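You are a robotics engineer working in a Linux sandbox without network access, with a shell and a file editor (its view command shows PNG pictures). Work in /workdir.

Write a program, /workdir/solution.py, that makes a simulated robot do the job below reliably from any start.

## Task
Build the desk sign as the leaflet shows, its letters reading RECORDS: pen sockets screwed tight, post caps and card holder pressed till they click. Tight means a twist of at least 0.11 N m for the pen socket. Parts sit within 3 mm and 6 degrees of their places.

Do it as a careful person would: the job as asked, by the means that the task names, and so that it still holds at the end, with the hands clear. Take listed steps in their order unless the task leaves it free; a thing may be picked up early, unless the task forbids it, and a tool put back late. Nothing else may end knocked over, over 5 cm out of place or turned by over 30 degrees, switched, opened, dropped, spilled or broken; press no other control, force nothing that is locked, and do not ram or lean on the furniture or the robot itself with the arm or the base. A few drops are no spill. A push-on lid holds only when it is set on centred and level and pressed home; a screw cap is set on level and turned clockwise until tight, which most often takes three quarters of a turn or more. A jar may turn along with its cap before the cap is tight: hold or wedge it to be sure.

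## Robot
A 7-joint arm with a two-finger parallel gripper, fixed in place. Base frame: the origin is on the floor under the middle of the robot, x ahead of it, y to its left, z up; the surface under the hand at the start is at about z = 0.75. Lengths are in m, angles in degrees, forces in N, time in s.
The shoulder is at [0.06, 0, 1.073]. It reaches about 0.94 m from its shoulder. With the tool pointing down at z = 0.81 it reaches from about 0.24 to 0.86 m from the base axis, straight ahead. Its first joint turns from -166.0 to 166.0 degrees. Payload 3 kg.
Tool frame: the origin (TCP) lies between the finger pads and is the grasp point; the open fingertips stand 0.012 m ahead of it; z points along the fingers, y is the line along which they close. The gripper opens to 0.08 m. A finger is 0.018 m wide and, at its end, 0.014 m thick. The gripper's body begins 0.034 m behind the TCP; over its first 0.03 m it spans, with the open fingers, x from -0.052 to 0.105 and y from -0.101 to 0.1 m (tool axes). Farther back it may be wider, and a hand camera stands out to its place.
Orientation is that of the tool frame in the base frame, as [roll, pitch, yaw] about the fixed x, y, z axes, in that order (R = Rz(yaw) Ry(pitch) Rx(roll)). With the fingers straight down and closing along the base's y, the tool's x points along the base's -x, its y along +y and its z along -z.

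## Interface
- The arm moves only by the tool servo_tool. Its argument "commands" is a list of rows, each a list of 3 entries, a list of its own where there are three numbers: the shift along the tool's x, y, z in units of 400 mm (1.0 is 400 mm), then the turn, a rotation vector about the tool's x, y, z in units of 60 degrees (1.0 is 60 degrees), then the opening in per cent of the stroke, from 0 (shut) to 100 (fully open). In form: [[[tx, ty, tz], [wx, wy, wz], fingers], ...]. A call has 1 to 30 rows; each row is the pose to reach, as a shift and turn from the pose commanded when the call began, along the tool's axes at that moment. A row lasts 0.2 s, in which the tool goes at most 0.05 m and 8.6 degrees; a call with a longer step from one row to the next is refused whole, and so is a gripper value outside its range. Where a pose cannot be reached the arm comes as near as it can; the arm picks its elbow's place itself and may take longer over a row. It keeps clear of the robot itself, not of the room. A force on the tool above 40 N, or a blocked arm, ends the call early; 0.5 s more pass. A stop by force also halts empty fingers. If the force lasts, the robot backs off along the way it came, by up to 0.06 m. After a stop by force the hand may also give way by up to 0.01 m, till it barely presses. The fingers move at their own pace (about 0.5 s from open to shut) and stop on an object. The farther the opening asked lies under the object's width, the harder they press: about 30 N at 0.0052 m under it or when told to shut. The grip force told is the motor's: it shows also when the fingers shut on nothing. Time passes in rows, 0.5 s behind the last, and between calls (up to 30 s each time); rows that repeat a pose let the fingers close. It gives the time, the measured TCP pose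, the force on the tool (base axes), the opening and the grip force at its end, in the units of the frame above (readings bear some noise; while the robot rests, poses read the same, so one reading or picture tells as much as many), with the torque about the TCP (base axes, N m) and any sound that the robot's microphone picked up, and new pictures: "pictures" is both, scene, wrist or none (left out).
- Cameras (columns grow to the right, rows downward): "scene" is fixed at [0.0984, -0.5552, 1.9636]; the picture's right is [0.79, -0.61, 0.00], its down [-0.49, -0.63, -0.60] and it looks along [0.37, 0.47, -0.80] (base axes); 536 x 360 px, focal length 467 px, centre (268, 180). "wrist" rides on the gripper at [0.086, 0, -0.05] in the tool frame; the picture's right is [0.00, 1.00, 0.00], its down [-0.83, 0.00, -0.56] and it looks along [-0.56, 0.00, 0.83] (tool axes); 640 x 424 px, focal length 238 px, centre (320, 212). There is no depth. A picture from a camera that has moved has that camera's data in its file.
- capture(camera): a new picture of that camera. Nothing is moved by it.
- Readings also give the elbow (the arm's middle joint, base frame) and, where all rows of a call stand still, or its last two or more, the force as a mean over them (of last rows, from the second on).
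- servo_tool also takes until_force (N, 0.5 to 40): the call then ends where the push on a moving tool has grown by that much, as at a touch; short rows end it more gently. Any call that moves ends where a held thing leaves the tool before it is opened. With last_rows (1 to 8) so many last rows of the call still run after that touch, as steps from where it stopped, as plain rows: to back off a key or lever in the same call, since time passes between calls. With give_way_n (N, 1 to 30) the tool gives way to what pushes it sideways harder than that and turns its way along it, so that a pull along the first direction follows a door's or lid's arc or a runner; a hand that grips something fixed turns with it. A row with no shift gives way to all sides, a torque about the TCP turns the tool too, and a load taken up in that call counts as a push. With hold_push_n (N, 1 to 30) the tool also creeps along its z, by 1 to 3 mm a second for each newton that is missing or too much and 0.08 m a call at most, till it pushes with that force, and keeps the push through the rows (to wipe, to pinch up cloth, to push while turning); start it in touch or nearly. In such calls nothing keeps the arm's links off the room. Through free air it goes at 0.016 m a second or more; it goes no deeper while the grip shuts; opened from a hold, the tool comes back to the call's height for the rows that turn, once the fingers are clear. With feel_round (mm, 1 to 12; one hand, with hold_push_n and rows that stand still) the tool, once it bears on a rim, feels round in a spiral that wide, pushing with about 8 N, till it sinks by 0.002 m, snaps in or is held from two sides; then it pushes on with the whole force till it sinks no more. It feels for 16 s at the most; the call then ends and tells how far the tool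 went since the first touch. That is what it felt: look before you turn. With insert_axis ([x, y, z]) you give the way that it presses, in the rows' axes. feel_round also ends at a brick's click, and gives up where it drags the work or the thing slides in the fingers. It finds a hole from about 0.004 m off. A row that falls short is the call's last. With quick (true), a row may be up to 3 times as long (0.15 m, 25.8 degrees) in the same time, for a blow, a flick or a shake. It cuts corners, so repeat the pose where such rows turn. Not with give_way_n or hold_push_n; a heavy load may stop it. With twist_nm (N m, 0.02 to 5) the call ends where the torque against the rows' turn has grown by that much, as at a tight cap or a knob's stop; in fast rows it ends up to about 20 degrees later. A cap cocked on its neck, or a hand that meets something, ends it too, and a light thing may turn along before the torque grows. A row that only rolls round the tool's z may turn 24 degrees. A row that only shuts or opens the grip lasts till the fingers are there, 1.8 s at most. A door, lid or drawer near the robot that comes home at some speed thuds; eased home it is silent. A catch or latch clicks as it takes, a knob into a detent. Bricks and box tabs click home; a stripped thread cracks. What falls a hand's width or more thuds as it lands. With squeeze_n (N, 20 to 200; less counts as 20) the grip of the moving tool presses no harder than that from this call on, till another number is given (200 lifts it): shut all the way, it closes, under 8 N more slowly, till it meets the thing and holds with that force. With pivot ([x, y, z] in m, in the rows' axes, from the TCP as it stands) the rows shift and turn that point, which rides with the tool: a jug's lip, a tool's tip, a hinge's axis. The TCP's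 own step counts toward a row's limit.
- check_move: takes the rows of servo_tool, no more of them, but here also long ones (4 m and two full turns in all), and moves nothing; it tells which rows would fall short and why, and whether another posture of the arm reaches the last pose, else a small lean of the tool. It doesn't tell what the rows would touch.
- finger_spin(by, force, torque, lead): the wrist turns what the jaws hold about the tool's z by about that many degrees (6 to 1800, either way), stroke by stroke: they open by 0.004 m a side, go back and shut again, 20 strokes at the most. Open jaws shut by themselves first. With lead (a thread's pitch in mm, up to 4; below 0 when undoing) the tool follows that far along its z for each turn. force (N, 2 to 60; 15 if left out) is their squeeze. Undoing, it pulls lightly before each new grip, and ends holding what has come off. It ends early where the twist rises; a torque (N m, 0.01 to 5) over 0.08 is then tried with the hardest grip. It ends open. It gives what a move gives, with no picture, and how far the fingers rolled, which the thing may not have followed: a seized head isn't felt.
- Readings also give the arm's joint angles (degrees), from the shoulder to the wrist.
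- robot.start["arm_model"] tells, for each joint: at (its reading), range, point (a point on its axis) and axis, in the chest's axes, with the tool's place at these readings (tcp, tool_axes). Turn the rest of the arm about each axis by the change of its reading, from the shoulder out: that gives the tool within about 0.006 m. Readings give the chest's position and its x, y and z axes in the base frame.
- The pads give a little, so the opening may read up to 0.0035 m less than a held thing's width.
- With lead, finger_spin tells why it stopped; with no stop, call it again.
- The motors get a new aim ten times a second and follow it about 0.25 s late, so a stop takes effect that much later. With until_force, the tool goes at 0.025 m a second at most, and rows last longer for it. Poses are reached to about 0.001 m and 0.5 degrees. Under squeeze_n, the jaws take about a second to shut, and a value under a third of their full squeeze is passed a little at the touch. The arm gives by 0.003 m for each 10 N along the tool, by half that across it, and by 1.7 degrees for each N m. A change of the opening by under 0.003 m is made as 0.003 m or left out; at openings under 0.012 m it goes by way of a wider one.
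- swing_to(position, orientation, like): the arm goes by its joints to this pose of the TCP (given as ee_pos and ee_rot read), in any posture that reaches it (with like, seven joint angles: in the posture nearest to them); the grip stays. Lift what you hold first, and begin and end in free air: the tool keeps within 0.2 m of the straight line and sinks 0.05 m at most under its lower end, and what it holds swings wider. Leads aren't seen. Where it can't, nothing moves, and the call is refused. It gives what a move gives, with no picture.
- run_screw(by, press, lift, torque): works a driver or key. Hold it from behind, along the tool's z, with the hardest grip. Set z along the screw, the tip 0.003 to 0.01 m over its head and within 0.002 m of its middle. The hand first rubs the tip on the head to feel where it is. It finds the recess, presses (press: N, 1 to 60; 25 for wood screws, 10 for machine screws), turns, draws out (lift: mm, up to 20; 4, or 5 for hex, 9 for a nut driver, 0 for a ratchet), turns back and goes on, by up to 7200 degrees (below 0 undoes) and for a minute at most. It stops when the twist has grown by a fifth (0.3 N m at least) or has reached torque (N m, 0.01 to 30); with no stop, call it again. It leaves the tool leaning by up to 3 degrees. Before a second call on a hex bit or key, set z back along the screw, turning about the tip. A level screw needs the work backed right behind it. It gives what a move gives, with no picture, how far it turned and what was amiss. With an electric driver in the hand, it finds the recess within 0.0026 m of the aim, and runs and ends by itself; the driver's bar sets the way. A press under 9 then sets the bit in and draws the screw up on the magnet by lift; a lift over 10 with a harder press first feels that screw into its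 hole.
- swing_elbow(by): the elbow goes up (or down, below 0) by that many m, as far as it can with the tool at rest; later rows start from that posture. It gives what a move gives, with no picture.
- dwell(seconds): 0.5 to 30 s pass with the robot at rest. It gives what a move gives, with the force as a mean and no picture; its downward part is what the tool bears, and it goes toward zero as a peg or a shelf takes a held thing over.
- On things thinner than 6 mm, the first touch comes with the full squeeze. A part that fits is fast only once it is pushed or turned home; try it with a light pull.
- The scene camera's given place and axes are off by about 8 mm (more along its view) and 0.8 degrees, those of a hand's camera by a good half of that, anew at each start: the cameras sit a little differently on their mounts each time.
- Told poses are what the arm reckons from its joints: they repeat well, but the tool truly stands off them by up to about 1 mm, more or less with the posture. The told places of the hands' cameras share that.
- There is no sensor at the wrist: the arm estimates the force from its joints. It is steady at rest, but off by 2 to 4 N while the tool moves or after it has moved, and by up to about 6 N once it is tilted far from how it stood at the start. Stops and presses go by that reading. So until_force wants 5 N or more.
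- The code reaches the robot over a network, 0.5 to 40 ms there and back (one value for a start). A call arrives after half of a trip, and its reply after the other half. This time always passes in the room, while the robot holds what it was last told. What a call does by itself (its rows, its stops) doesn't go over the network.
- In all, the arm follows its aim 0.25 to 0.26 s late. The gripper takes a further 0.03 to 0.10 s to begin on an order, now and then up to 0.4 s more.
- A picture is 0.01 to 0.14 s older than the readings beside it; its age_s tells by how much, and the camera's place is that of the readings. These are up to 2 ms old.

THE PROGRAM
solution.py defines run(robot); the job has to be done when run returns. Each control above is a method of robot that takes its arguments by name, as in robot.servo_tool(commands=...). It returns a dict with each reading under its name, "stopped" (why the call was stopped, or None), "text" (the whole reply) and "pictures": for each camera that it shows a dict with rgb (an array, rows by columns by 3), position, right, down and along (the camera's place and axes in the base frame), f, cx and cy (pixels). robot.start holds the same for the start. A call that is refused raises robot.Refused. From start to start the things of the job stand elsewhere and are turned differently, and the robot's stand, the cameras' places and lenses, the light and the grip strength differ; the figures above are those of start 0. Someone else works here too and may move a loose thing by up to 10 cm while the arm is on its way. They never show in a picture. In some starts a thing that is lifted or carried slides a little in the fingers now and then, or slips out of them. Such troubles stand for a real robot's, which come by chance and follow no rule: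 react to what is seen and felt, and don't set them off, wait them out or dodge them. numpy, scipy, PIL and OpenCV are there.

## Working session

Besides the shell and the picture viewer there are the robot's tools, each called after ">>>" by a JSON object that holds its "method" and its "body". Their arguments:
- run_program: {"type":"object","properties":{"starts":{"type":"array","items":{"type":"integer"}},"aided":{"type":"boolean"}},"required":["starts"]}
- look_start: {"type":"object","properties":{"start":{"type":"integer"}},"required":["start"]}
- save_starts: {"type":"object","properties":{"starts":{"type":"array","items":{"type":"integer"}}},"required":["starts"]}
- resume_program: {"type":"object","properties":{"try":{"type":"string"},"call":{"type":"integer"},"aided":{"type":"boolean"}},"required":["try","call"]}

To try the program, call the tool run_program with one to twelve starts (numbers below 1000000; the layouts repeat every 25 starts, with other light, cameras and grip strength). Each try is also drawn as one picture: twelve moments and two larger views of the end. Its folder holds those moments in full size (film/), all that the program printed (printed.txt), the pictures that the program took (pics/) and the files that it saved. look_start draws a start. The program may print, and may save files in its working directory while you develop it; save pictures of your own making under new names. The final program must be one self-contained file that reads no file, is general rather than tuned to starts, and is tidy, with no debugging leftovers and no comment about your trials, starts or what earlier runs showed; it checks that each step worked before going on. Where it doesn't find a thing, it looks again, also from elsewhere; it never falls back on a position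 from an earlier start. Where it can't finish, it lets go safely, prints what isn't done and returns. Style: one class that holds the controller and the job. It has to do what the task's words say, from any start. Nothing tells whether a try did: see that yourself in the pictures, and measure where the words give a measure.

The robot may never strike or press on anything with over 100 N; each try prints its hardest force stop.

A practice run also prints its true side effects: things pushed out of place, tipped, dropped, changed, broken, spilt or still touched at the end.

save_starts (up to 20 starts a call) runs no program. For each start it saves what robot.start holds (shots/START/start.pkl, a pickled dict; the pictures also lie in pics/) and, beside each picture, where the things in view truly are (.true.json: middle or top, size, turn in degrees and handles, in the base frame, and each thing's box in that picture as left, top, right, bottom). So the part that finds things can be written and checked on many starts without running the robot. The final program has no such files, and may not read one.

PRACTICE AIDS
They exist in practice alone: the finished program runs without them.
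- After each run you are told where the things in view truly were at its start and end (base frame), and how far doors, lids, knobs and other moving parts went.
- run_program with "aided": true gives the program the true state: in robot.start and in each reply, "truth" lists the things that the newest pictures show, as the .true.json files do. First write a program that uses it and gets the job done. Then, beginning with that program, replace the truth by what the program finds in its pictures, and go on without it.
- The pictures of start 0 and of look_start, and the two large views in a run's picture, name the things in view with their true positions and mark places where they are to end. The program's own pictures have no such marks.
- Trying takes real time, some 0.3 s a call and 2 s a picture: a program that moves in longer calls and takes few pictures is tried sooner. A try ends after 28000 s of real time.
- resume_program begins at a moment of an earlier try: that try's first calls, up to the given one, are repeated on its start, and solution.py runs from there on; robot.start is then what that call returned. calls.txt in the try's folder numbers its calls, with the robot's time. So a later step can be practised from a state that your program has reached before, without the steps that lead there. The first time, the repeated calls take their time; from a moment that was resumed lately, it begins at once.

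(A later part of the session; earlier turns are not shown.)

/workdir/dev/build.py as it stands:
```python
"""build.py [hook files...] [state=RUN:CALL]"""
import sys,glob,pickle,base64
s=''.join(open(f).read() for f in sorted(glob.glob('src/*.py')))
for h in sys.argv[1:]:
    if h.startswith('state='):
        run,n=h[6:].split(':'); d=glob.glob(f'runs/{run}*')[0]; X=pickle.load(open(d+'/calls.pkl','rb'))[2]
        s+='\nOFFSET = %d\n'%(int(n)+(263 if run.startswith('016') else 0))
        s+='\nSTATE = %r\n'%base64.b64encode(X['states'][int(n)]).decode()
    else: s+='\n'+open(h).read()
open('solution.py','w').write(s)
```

>>> {"method": "run_program", "body": {"starts": [132,133,134,135,136,137,138,139,140,141,142,143]}}

```text
start 132: the program ran to its end; ended at 1351 s after 703 calls; force stops 0; side effects: none; picture: runs/040_start132/film.png
truly, at the start (base frame, m): sign plinth middle [0.585, 0.01, 0.766], turned -90.0 degrees; letter block middle [0.515, 0.365, 0.78], turned -90.0 degrees; letter block middle [0.58, 0.335, 0.78], turned -90.0 degrees; letter block middle [0.444, 0.287, 0.772], turned 11.0 degrees; letter block middle [0.515, 0.425, 0.78], turned -90.0 degrees; letter block middle [0.58, 0.275, 0.78], turned -90.0 degrees; letter block middle [0.58, 0.395, 0.78], turned -90.0 degrees; letter block middle [0.515, 0.305, 0.78], turned -90.0 degrees; grooved post middle [0.648, 0.43, 0.802], turned -90.0 degrees; grooved post middle [0.648, 0.375, 0.802], turned -90.0 degrees; name plate middle [0.7, 0.335, 0.788], turned -90.0 degrees; red desk pen middle [0.684, -0.413, 0.834], turned -90.0 degrees; blue desk pen middle [0.685, -0.353, 0.834], turned -90.0 degrees; clip pot middle [0.587, -0.41, 0.781], turned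 -51.0 degrees; card pack middle [0.685, -0.25, 0.794], turned -90.0 degrees; violet inkpot middle [0.542, -0.314, 0.791], turned 106.0 degrees
truly, at the end (base frame, m): sign plinth middle [0.582, 0.009, 0.766], turned -91.0 degrees; letter block middle [0.524, 0.13, 0.786], turned -92.0 degrees; letter block middle [0.523, 0.09, 0.786], turned -91.0 degrees; letter block middle [0.523, 0.05, 0.786], turned -91.0 degrees; letter block middle [0.522, 0.01, 0.786], turned -91.0 degrees; letter block middle [0.521, -0.029, 0.786], turned -91.0 degrees; letter block middle [0.521, -0.07, 0.786], turned -90.0 degrees; letter block middle [0.52, -0.11, 0.786], turned -91.0 degrees; grooved post middle [0.641, 0.099, 0.802], turned -91.0 degrees; grooved post middle [0.638, -0.082, 0.802], turned 89.0 degrees; name plate middle [0.64, 0.008, 0.804], turned -91.0 degrees; red desk pen middle [0.574, -0.067, 0.854], turned 164.0 degrees; blue desk pen middle [0.574, -0.122, 0.854], turned -60.0 degrees; clip pot middle [0.577, 0.136, 0.783], turned -67.0 degrees; card pack middle [0.577, 0.061, 0.804], turned -91.0 degrees; violet inkpot middle [0.575, -0.011, 0.793], turned 89.0 degrees
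the post slipped out
the post slipped out
the sign is built

start 133: the program ran to its end; ended at 1313 s after 699 calls; force stops 0; side effects: none; picture: runs/040_start133/film.png
truly, at the start (base frame, m): sign plinth middle [0.583, -0.093, 0.766], turned -90.0 degrees; letter block middle [0.515, 0.265, 0.78], turned -90.0 degrees; letter block middle [0.744, 0.172, 0.772], turned 172.0 degrees; letter block middle [0.372, 0.136, 0.772], turned 109.0 degrees; letter block middle [0.515, 0.325, 0.78], turned -90.0 degrees; letter block middle [0.778, 0.261, 0.763], turned 18.0 degrees; letter block middle [0.58, 0.295, 0.78], turned -90.0 degrees; letter block middle [0.515, 0.205, 0.78], turned -90.0 degrees; grooved post middle [0.648, 0.33, 0.802], turned -90.0 degrees; grooved post middle [0.648, 0.275, 0.802], turned -90.0 degrees; name plate middle [0.7, 0.235, 0.788], turned -90.0 degrees; red desk pen middle [0.684, -0.513, 0.834], turned -90.0 degrees; blue desk pen middle [0.685, -0.453, 0.834], turned -90.0 degrees; clip pot middle [0.525, -0.51, 0.781], turned -90.0 degrees; card pack middle [0.685, -0.35, 0.794], turned -90.0 degrees; violet inkpot middle [0.487, -0.288, 0.791], turned 94.0 degrees
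truly, at the end (base frame, m): sign plinth middle [0.581, -0.094, 0.766], turned -90.0 degrees; letter block middle [0.522, 0.026, 0.786], turned -90.0 degrees; letter block middle [0.522, -0.013, 0.786], turned -90.0 degrees; letter block middle [0.522, -0.054, 0.786], turned -90.0 degrees; letter block middle [0.522, -0.094, 0.786], turned -90.0 degrees; letter block middle [0.521, -0.133, 0.786], turned -90.0 degrees; letter block middle [0.521, -0.173, 0.786], turned -90.0 degrees; letter block middle [0.521, -0.214, 0.786], turned -89.0 degrees; grooved post middle [0.639, -0.184, 0.802], turned 90.0 degrees; grooved post middle [0.64, -0.005, 0.802], turned -90.0 degrees; name plate middle [0.639, -0.095, 0.804], turned -90.0 degrees; red desk pen middle [0.575, -0.17, 0.854], turned -135.0 degrees; blue desk pen middle [0.574, -0.225, 0.854], turned 44.0 degrees; clip pot middle [0.576, 0.032, 0.783], turned 120.0 degrees; card pack middle [0.576, -0.042, 0.804], turned -90.0 degrees; violet inkpot middle [0.575, -0.113, 0.793], turned 90.0 degrees
the sign is built

start 134: the program ran to its end; ended at 1637 s after 857 calls; force stops 0; side effects: none; picture: runs/040_start134/film.png
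truly, at the start (base frame, m): sign plinth middle [0.585, 0.01, 0.766], turned -90.0 degrees; letter block middle [0.515, 0.365, 0.78], turned -90.0 degrees; letter block middle [0.58, 0.335, 0.78], turned -90.0 degrees; letter block middle [0.515, 0.245, 0.78], turned -90.0 degrees; letter block middle [0.515, 0.425, 0.78], turned -90.0 degrees; letter block middle [0.764, 0.253, 0.758], turned 75.0 degrees; letter block middle [0.58, 0.395, 0.78], turned -90.0 degrees; letter block middle [0.441, 0.307, 0.772], turned 62.0 degrees; grooved post middle [0.648, 0.43, 0.802], turned -90.0 degrees; grooved post middle [0.648, 0.375, 0.802], turned -90.0 degrees; name plate middle [0.7, 0.335, 0.788], turned -90.0 degrees; red desk pen middle [0.684, -0.413, 0.834], turned -90.0 degrees; blue desk pen middle [0.685, -0.353, 0.834], turned -90.0 degrees; clip pot middle [0.544, -0.385, 0.781], turned 47.0 degrees; card pack middle [0.685, -0.25, 0.794], turned -90.0 degrees; violet inkpot middle [0.595, -0.202, 0.791], turned -93.0 degrees
truly, at the end (base frame, m): sign plinth middle [0.582, 0.009, 0.766], turned -91.0 degrees; letter block middle [0.524, 0.129, 0.786], turned -90.0 degrees; letter block middle [0.523, 0.089, 0.786], turned -90.0 degrees; letter block middle [0.523, 0.05, 0.786], turned -91.0 degrees; letter block middle [0.523, 0.01, 0.786], turned -91.0 degrees; letter block middle [0.522, -0.031, 0.786], turned -91.0 degrees; letter block middle [0.521, -0.071, 0.786], turned -90.0 degrees; letter block middle [0.521, -0.111, 0.786], turned -91.0 degrees; grooved post middle [0.64, -0.082, 0.802], turned 90.0 degrees; grooved post middle [0.641, 0.098, 0.802], turned -91.0 degrees; name plate middle [0.64, 0.008, 0.804], turned -91.0 degrees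; red desk pen middle [0.576, -0.067, 0.854], turned 15.0 degrees; blue desk pen middle [0.577, -0.12, 0.854], turned 152.0 degrees; clip pot middle [0.577, 0.135, 0.783], turned 76.0 degrees; card pack middle [0.577, 0.061, 0.804], turned -90.0 degrees; violet inkpot middle [0.576, -0.011, 0.793], turned -89.0 degrees
no letter reads R
no letter reads R
no letter reads R
no letter reads R
no letter reads R
no letter reads R
no letter reads R
the blue pen slipped out
the blue pen is not where it was
the sign is built

start 135: the program ran to its end; ended at 1356 s after 713 calls; force stops 1, the hardest at 79 N; side effects: none; picture: runs/040_start135/film.png
truly, at the start (base frame, m): sign plinth middle [0.635, -0.14, 0.766], turned -90.0 degrees; letter block middle [0.565, 0.215, 0.78], turned -90.0 degrees; letter block middle [0.63, 0.185, 0.78], turned -90.0 degrees; letter block middle [0.516, 0.127, 0.772], turned 102.0 degrees; letter block middle [0.789, 0.277, 0.772], turned -133.0 degrees; letter block middle [0.63, 0.125, 0.78], turned -90.0 degrees; letter block middle [0.789, 0.204, 0.772], turned 30.0 degrees; letter block middle [0.368, 0.106, 0.772], turned 65.0 degrees; grooved post middle [0.698, 0.28, 0.802], turned -90.0 degrees; grooved post middle [0.698, 0.225, 0.802], turned -90.0 degrees; name plate middle [0.75, 0.185, 0.788], turned -90.0 degrees; red desk pen middle [0.734, -0.563, 0.834], turned -90.0 degrees; blue desk pen middle [0.735, -0.503, 0.834], turned -90.0 degrees; clip pot middle [0.575, -0.56, 0.781], turned -90.0 degrees; card pack middle [0.735, -0.4, 0.794], turned -90.0 degrees; violet inkpot middle [0.633, -0.551, 0.791], turned -168.0 degrees
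truly, at the end (base frame, m): sign plinth middle [0.633, -0.141, 0.766], turned -90.0 degrees; letter block middle [0.573, -0.18, 0.786], turned -90.0 degrees; letter block middle [0.574, -0.06, 0.786], turned -90.0 degrees; letter block middle [0.574, -0.1, 0.786], turned -90.0 degrees; letter block middle [0.574, -0.14, 0.786], turned -90.0 degrees; letter block middle [0.574, -0.02, 0.786], turned -91.0 degrees; letter block middle [0.572, -0.221, 0.786], turned -90.0 degrees; letter block middle [0.572, -0.261, 0.786], turned -90.0 degrees; grooved post middle [0.691, -0.231, 0.802], turned 90.0 degrees; grooved post middle [0.692, -0.051, 0.802], turned -90.0 degrees; name plate middle [0.691, -0.141, 0.804], turned -90.0 degrees; red desk pen middle [0.627, -0.216, 0.854], turned -121.0 degrees; blue desk pen middle [0.627, -0.271, 0.854], turned -76.0 degrees; clip pot middle [0.628, -0.014, 0.783], turned -2.0 degrees; card pack middle [0.628, -0.089, 0.804], turned -90.0 degrees; violet inkpot middle [0.627, -0.161, 0.793], turned -90.0 degrees
the fingers met something at the pen socket
the red pen has moved
the sign is built

start 136: the program ran to its end; ended at 1429 s after 738 calls; force stops 0; side effects: none; picture: runs/040_start136/film.png
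truly, at the start (base frame, m): sign plinth middle [0.585, 0.01, 0.766], turned -90.0 degrees; letter block middle [0.515, 0.365, 0.78], turned -90.0 degrees; letter block middle [0.738, 0.272, 0.772], turned -63.0 degrees; letter block middle [0.395, 0.237, 0.772], turned 99.0 degrees; letter block middle [0.746, 0.372, 0.772], turned -2.0 degrees; letter block middle [0.58, 0.275, 0.78], turned -90.0 degrees; letter block middle [0.58, 0.395, 0.78], turned -90.0 degrees; letter block middle [0.439, 0.298, 0.772], turned -119.0 degrees; grooved post middle [0.648, 0.43, 0.802], turned -90.0 degrees; grooved post middle [0.648, 0.375, 0.802], turned -90.0 degrees; name plate middle [0.7, 0.335, 0.788], turned -90.0 degrees; red desk pen middle [0.684, -0.413, 0.834], turned -90.0 degrees; blue desk pen middle [0.685, -0.353, 0.834], turned -90.0 degrees; clip pot middle [0.484, -0.389, 0.781], turned 61.0 degrees; card pack middle [0.685, -0.25, 0.794], turned -90.0 degrees; violet inkpot middle [0.499, -0.305, 0.791], turned 136.0 degrees
truly, at the end (base frame, m): sign plinth middle [0.582, 0.004, 0.766], turned -90.0 degrees; letter block middle [0.522, -0.035, 0.786], turned -90.0 degrees; letter block middle [0.522, 0.084, 0.786], turned -90.0 degrees; letter block middle [0.522, 0.044, 0.786], turned -90.0 degrees; letter block middle [0.522, 0.005, 0.786], turned -90.0 degrees; letter block middle [0.522, 0.124, 0.786], turned -90.0 degrees; letter block middle [0.522, -0.076, 0.786], turned -89.0 degrees; letter block middle [0.522, -0.116, 0.786], turned -90.0 degrees; grooved post middle [0.64, -0.085, 0.802], turned 91.0 degrees; grooved post middle [0.64, 0.094, 0.802], turned -90.0 degrees; name plate middle [0.64, 0.004, 0.804], turned -90.0 degrees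; red desk pen middle [0.575, -0.073, 0.854], turned -90.0 degrees; blue desk pen middle [0.577, -0.127, 0.854], turned 121.0 degrees; clip pot middle [0.576, 0.13, 0.783], turned -135.0 degrees; card pack middle [0.576, 0.055, 0.804], turned -90.0 degrees; violet inkpot middle [0.576, -0.015, 0.793], turned 91.0 degrees
the pen socket is not where it was
the sign is built

start 137: the program ran to its end; ended at 1467 s after 758 calls; force stops 0; side effects: none; picture: runs/040_start137/film.png
truly, at the start (base frame, m): sign plinth middle [0.685, -0.04, 0.766], turned -90.0 degrees; letter block middle [0.615, 0.315, 0.78], turned -90.0 degrees; letter block middle [0.68, 0.285, 0.78], turned -90.0 degrees; letter block middle [0.512, 0.195, 0.772], turned -127.0 degrees; letter block middle [0.615, 0.375, 0.78], turned -90.0 degrees; letter block middle [0.68, 0.225, 0.78], turned -90.0 degrees; letter block middle [0.68, 0.345, 0.78], turned -90.0 degrees; letter block middle [0.615, 0.255, 0.78], turned -90.0 degrees; grooved post middle [0.748, 0.38, 0.802], turned -90.0 degrees; grooved post middle [0.748, 0.325, 0.802], turned -90.0 degrees; name plate middle [0.8, 0.285, 0.788], turned -90.0 degrees; red desk pen middle [0.778, -0.455, 0.834], turned -86.0 degrees; blue desk pen middle [0.774, -0.395, 0.834], turned -86.0 degrees; clip pot middle [0.649, -0.267, 0.781], turned 25.0 degrees; card pack middle [0.767, -0.292, 0.794], turned -86.0 degrees; violet inkpot middle [0.607, -0.403, 0.791], turned -158.0 degrees
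truly, at the end (base frame, m): sign plinth middle [0.681, -0.042, 0.766], turned -91.0 degrees; letter block middle [0.62, -0.081, 0.786], turned -91.0 degrees; letter block middle [0.623, 0.04, 0.786], turned -91.0 degrees; letter block middle [0.622, -0.001, 0.786], turned -91.0 degrees; letter block middle [0.621, -0.04, 0.786], turned -91.0 degrees; letter block middle [0.624, 0.079, 0.786], turned -91.0 degrees; letter block middle [0.618, -0.121, 0.786], turned -91.0 degrees; letter block middle [0.618, -0.161, 0.786], turned -91.0 degrees; grooved post middle [0.741, 0.047, 0.802], turned -91.0 degrees; grooved post middle [0.737, -0.133, 0.802], turned 89.0 degrees; name plate middle [0.739, -0.044, 0.804], turned -91.0 degrees; red desk pen middle [0.672, -0.118, 0.854], turned 74.0 degrees; blue desk pen middle [0.672, -0.171, 0.854], turned 74.0 degrees; clip pot middle [0.677, 0.084, 0.783], turned -172.0 degrees; card pack middle [0.676, 0.01, 0.804], turned 88.0 degrees; violet inkpot middle [0.674, -0.062, 0.793], turned -91.0 degrees
the post cap has moved
the post cap is not where it was
the letter is not where it was
the sign is built

start 138: the program ran to its end; ended at 1599 s after 793 calls; force stops 0; side effects: none; picture: runs/040_start138/film.png
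truly, at the start (base frame, m): sign plinth middle [0.635, -0.04, 0.766], turned -90.0 degrees; letter block middle [0.565, 0.315, 0.78], turned -90.0 degrees; letter block middle [0.791, 0.283, 0.772], turned 171.0 degrees; letter block middle [0.446, 0.196, 0.772], turned 68.0 degrees; letter block middle [0.565, 0.375, 0.78], turned -90.0 degrees; letter block middle [0.63, 0.225, 0.78], turned -90.0 degrees; letter block middle [0.63, 0.345, 0.78], turned -90.0 degrees; letter block middle [0.565, 0.255, 0.78], turned -90.0 degrees; grooved post middle [0.698, 0.38, 0.802], turned -90.0 degrees; grooved post middle [0.698, 0.325, 0.802], turned -90.0 degrees; name plate middle [0.75, 0.285, 0.788], turned -90.0 degrees; red desk pen middle [0.734, -0.463, 0.834], turned -90.0 degrees; blue desk pen middle [0.735, -0.403, 0.834], turned -90.0 degrees; clip pot middle [0.553, -0.353, 0.781], turned 170.0 degrees; card pack middle [0.735, -0.3, 0.794], turned -90.0 degrees; violet inkpot middle [0.499, -0.201, 0.762], turned -4.0 degrees
truly, at the end (base frame, m): sign plinth middle [0.634, -0.042, 0.766], turned -90.0 degrees; letter block middle [0.574, -0.082, 0.786], turned -90.0 degrees; letter block middle [0.575, 0.038, 0.786], turned -91.0 degrees; letter block middle [0.574, -0.002, 0.786], turned -90.0 degrees; letter block middle [0.574, -0.042, 0.786], turned -90.0 degrees; letter block middle [0.575, 0.078, 0.786], turned -90.0 degrees; letter block middle [0.574, -0.122, 0.786], turned -90.0 degrees; letter block middle [0.574, -0.162, 0.786], turned -90.0 degrees; grooved post middle [0.692, 0.047, 0.802], turned -90.0 degrees; grooved post middle [0.691, -0.133, 0.802], turned 89.0 degrees; name plate middle [0.692, -0.043, 0.804], turned -90.0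 degrees; red desk pen middle [0.628, -0.118, 0.854], turned 0.0 degrees; blue desk pen middle [0.626, -0.174, 0.854], turned -89.0 degrees; clip pot middle [0.628, 0.084, 0.783], turned -100.0 degrees; card pack middle [0.628, 0.009, 0.804], turned -90.0 degrees; violet inkpot middle [0.628, -0.062, 0.793], turned -91.0 degrees
the arm has no clear way there
the arm has no clear way there
the arm has no clear way there
the arm has no clear way there
the arm has no clear way there
the arm has no clear way there
the arm has no clear way there
the arm has no clear way there
the arm has no clear way there
the arm has no clear way there
the arm has no clear way there
the sign is built

start 139: the program ran to its end; ended at 1225 s after 620 calls; force stops 0; side effects: none; picture: runs/040_start139/film.png
truly, at the start (base frame, m): sign plinth middle [0.635, 0.01, 0.766], turned -90.0 degrees; letter block middle [0.565, 0.365, 0.78], turned -90.0 degrees; letter block middle [0.63, 0.335, 0.78], turned -90.0 degrees; letter block middle [0.465, 0.235, 0.772], turned 102.0 degrees; letter block middle [0.565, 0.425, 0.78], turned -90.0 degrees; letter block middle [0.63, 0.275, 0.78], turned -90.0 degrees; letter block middle [0.793, 0.42, 0.772], turned -14.0 degrees; letter block middle [0.565, 0.305, 0.78], turned -90.0 degrees; grooved post middle [0.698, 0.43, 0.802], turned -90.0 degrees; grooved post middle [0.698, 0.375, 0.802], turned -90.0 degrees; name plate middle [0.75, 0.335, 0.788], turned -90.0 degrees; red desk pen middle [0.734, -0.413, 0.834], turned -90.0 degrees; blue desk pen middle [0.735, -0.353, 0.834], turned -90.0 degrees; clip pot middle [0.631, -0.275, 0.781], turned -13.0 degrees; card pack middle [0.735, -0.25, 0.794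], turned -90.0 degrees; violet inkpot middle [0.567, -0.273, 0.791], turned 67.0 degrees
truly, at the end (base frame, m): sign plinth middle [0.634, 0.008, 0.766], turned -90.0 degrees; letter block middle [0.575, 0.129, 0.786], turned -90.0 degrees; letter block middle [0.575, 0.089, 0.786], turned -91.0 degrees; letter block middle [0.574, 0.049, 0.786], turned -91.0 degrees; letter block middle [0.574, 0.009, 0.786], turned -90.0 degrees; letter block middle [0.574, -0.031, 0.786], turned -90.0 degrees; letter block middle [0.573, -0.071, 0.786], turned -90.0 degrees; letter block middle [0.573, -0.111, 0.786], turned -91.0 degrees; grooved post middle [0.691, -0.082, 0.802], turned 89.0 degrees; grooved post middle [0.692, 0.098, 0.802], turned -91.0 degrees; name plate middle [0.692, 0.008, 0.804], turned -90.0 degrees; red desk pen middle [0.627, -0.067, 0.854], turned -91.0 degrees; blue desk pen middle [0.627, -0.121, 0.854], turned -151.0 degrees; clip pot middle [0.629, 0.135, 0.783], turned 93.0 degrees; card pack middle [0.628, 0.06, 0.804], turned 89.0 degrees; violet inkpot middle [0.628, -0.011, 0.793], turned 89.0 degrees
the sign is built

start 140: the program ran to its end; ended at 1371 s after 701 calls; force stops 0; side effects: none; picture: runs/040_start140/film.png
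truly, at the start (base frame, m): sign plinth middle [0.641, -0.095, 0.766], turned -90.0 degrees; letter block middle [0.565, 0.265, 0.78], turned -90.0 degrees; letter block middle [0.63, 0.235, 0.78], turned -90.0 degrees; letter block middle [0.565, 0.145, 0.78], turned -90.0 degrees; letter block middle [0.565, 0.325, 0.78], turned -90.0 degrees; letter block middle [0.63, 0.175, 0.78], turned -90.0 degrees; letter block middle [0.791, 0.206, 0.772], turned 146.0 degrees; letter block middle [0.511, 0.191, 0.772], turned 7.0 degrees; grooved post middle [0.698, 0.33, 0.802], turned -90.0 degrees; grooved post middle [0.698, 0.275, 0.802], turned -90.0 degrees; name plate middle [0.75, 0.235, 0.788], turned -90.0 degrees; red desk pen middle [0.726, -0.514, 0.834], turned -88.0 degrees; blue desk pen middle [0.724, -0.454, 0.834], turned -88.0 degrees; clip pot middle [0.556, -0.487, 0.781], turned 87.0 degrees; card pack middle [0.72, -0.351, 0.794], turned -88.0 degrees; violet inkpot middle [0.571, -0.403, 0.791], turned -19.0 degrees
truly, at the end (base frame, m): sign plinth middle [0.638, -0.096, 0.766], turned -91.0 degrees; letter block middle [0.58, 0.025, 0.786], turned -91.0 degrees; letter block middle [0.58, -0.015, 0.786], turned -91.0 degrees; letter block middle [0.579, -0.055, 0.786], turned -91.0 degrees; letter block middle [0.578, -0.095, 0.786], turned -91.0 degrees; letter block middle [0.577, -0.135, 0.786], turned -92.0 degrees; letter block middle [0.577, -0.175, 0.786], turned -91.0 degrees; letter block middle [0.576, -0.215, 0.786], turned -91.0 degrees; grooved post middle [0.697, -0.008, 0.802], turned -91.0 degrees; grooved post middle [0.694, -0.187, 0.802], turned 89.0 degrees; name plate middle [0.695, -0.098, 0.804], turned -91.0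 degrees; red desk pen middle [0.63, -0.172, 0.854], turned -106.0 degrees; blue desk pen middle [0.63, -0.224, 0.854], turned 44.0 degrees; clip pot middle [0.634, 0.029, 0.783], turned 69.0 degrees; card pack middle [0.633, -0.044, 0.804], turned -91.0 degrees; violet inkpot middle [0.632, -0.116, 0.793], turned -92.0 degrees
the sign is built

start 141: the program ran to its end; ended at 1187 s after 603 calls; force stops 0; side effects: none; picture: runs/040_start141/film.png
truly, at the start (base frame, m): sign plinth middle [0.595, -0.042, 0.766], turned -94.0 degrees; letter block middle [0.742, 0.372, 0.772], turned 66.0 degrees; letter block middle [0.58, 0.285, 0.78], turned -90.0 degrees; letter block middle [0.359, 0.188, 0.772], turned 73.0 degrees; letter block middle [0.739, 0.254, 0.772], turned 21.0 degrees; letter block middle [0.58, 0.225, 0.78], turned -90.0 degrees; letter block middle [0.58, 0.345, 0.78], turned -90.0 degrees; letter block middle [0.431, 0.239, 0.772], turned -71.0 degrees; grooved post middle [0.648, 0.38, 0.802], turned -90.0 degrees; grooved post middle [0.648, 0.325, 0.802], turned -90.0 degrees; name plate middle [0.7, 0.285, 0.788], turned -90.0 degrees; red desk pen middle [0.684, -0.463, 0.834], turned -90.0 degrees; blue desk pen middle [0.685, -0.403, 0.834], turned -90.0 degrees; clip pot middle [0.434, -0.46, 0.768], turned -93.0 degrees; card pack middle [0.685, -0.3, 0.794], turned -90.0 degrees; violet inkpot middle [0.486, -0.258, 0.791], turned 66.0 degrees
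truly, at the end (base frame, m): sign plinth middle [0.593, -0.043, 0.766], turned -95.0 degrees; letter block middle [0.53, -0.078, 0.786], turned -94.0 degrees; letter block middle [0.541, 0.042, 0.786], turned -95.0 degrees; letter block middle [0.537, 0.002, 0.786], turned -95.0 degrees; letter block middle [0.533, -0.038, 0.786], turned -95.0 degrees; letter block middle [0.544, 0.081, 0.786], turned -95.0 degrees; letter block middle [0.527, -0.118, 0.786], turned -95.0 degrees; letter block middle [0.523, -0.158, 0.786], turned -95.0 degrees; grooved post middle [0.643, -0.137, 0.802], turned 85.0 degrees; grooved post middle [0.659, 0.041, 0.802], turned -95.0 degrees; name plate middle [0.651, -0.049, 0.804], turned -95.0 degrees; red desk pen middle [0.58, -0.118, 0.854], turned -95.0 degrees; blue desk pen middle [0.576, -0.173, 0.854], turned -80.0 degrees; clip pot middle [0.598, 0.083, 0.783], turned 163.0 degrees; card pack middle [0.591, 0.008, 0.804], turned -96.0 degrees; violet inkpot middle [0.585, -0.063, 0.793], turned 85.0 degrees
the sign is built

start 142: the program ran to its end; ended at 1313 s after 689 calls; force stops 0; side effects: none; picture: runs/040_start142/film.png
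truly, at the start (base frame, m): sign plinth middle [0.635, 0.06, 0.766], turned -90.0 degrees; letter block middle [0.565, 0.415, 0.78], turned -90.0 degrees; letter block middle [0.799, 0.348, 0.772], turned -68.0 degrees; letter block middle [0.441, 0.287, 0.772], turned 156.0 degrees; letter block middle [0.565, 0.475, 0.78], turned -90.0 degrees; letter block middle [0.791, 0.391, 0.772], turned 94.0 degrees; letter block middle [0.63, 0.445, 0.78], turned -90.0 degrees; letter block middle [0.485, 0.306, 0.772], turned 4.0 degrees; grooved post middle [0.698, 0.48, 0.802], turned -90.0 degrees; grooved post middle [0.698, 0.425, 0.802], turned -90.0 degrees; name plate middle [0.75, 0.385, 0.788], turned -90.0 degrees; red desk pen middle [0.734, -0.363, 0.834], turned -90.0 degrees; blue desk pen middle [0.735, -0.303, 0.834], turned -90.0 degrees; clip pot middle [0.575, -0.36, 0.781], turned -90.0 degrees; card pack middle [0.735, -0.2, 0.794], turned -90.0 degrees; violet inkpot middle [0.623, -0.304, 0.791], turned 177.0 degrees
truly, at the end (base frame, m): sign plinth middle [0.634, 0.059, 0.766], turned -90.0 degrees; letter block middle [0.574, 0.019, 0.786], turned -91.0 degrees; letter block middle [0.575, 0.139, 0.786], turned -90.0 degrees; letter block middle [0.574, 0.098, 0.786], turned -90.0 degrees; letter block middle [0.574, 0.059, 0.786], turned -90.0 degrees; letter block middle [0.574, 0.179, 0.786], turned -90.0 degrees; letter block middle [0.573, -0.021, 0.786], turned -90.0 degrees; letter block middle [0.574, -0.061, 0.786], turned -90.0 degrees; grooved post middle [0.692, -0.031, 0.802], turned 90.0 degrees; grooved post middle [0.692, 0.148, 0.802], turned -90.0 degrees; name plate middle [0.692, 0.059, 0.804], turned -90.0 degrees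; red desk pen middle [0.628, -0.017, 0.854], turned -105.0 degrees; blue desk pen middle [0.628, -0.072, 0.854], turned 60.0 degrees; clip pot middle [0.629, 0.185, 0.783], turned 90.0 degrees; card pack middle [0.628, 0.11, 0.804], turned -90.0 degrees; violet inkpot middle [0.628, 0.039, 0.793], turned 90.0 degrees
the sign is built

start 143: the program ran to its end; ended at 1264 s after 669 calls; force stops 0; side effects: none; picture: runs/040_start143/film.png
truly, at the start (base frame, m): sign plinth middle [0.635, -0.04, 0.766], turned -90.0 degrees; letter block middle [0.565, 0.315, 0.78], turned -90.0 degrees; letter block middle [0.63, 0.285, 0.78], turned -90.0 degrees; letter block middle [0.565, 0.195, 0.78], turned -90.0 degrees; letter block middle [0.565, 0.375, 0.78], turned -90.0 degrees; letter block middle [0.812, 0.387, 0.758], turned -66.0 degrees; letter block middle [0.63, 0.345, 0.78], turned -90.0 degrees; letter block middle [0.365, 0.191, 0.772], turned 116.0 degrees; grooved post middle [0.698, 0.38, 0.802], turned -90.0 degrees; grooved post middle [0.698, 0.325, 0.802], turned -90.0 degrees; name plate middle [0.75, 0.285, 0.788], turned -90.0 degrees; red desk pen middle [0.734, -0.463, 0.834], turned -90.0 degrees; blue desk pen middle [0.735, -0.403, 0.834], turned -90.0 degrees; clip pot middle [0.535, -0.451, 0.781], turned 78.0 degrees; card pack middle [0.735, -0.3, 0.794], turned -90.0 degrees; violet inkpot middle [0.611, -0.373, 0.791], turned 175.0 degrees
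truly, at the end (base frame, m): sign plinth middle [0.634, -0.041, 0.766], turned -90.0 degrees; letter block middle [0.565, 0.315, 0.78], turned -90.0 degrees; letter block middle [0.63, 0.285, 0.78], turned -90.0 degrees; letter block middle [0.565, 0.195, 0.78], turned -90.0 degrees; letter block middle [0.565, 0.375, 0.78], turned -90.0 degrees; letter block middle [0.812, 0.387, 0.758], turned -66.0 degrees; letter block middle [0.63, 0.345, 0.78], turned -90.0 degrees; letter block middle [0.365, 0.191, 0.772], turned 116.0 degrees; grooved post middle [0.692, 0.453, 0.768], turned -176.0 degrees; grooved post middle [0.693, 0.049, 0.802], turned -90.0 degrees; name plate middle [0.75, 0.285, 0.788], turned -90.0 degrees; red desk pen middle [0.572, -0.463, 0.834], turned -89.0 degrees; blue desk pen middle [0.571, -0.402, 0.834], turned -89.0 degrees; card pack middle [0.565, -0.298, 0.794], turned -89.0 degrees; violet inkpot middle [0.442, -0.373, 0.791], turned 176.0 degrees; post cap middle [0.795, 0.29, 0.757], turned 136.0 degrees
the post slipped out
the post is not where it was
the fingers did not close on the post
the post is not where it was
no post is to be seen
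no post is to be seen
no post is to be seen
the post is not where it was
the post is not where it was
a tray cannot be pushed back
a tray cannot be pushed back
not done: post, name plate, post cap, post cap, card holder, inkpot, clip pot, card pack, letter R, letter E, letter C, letter O, letter R, letter D, letter S, red pen, blue pen
```

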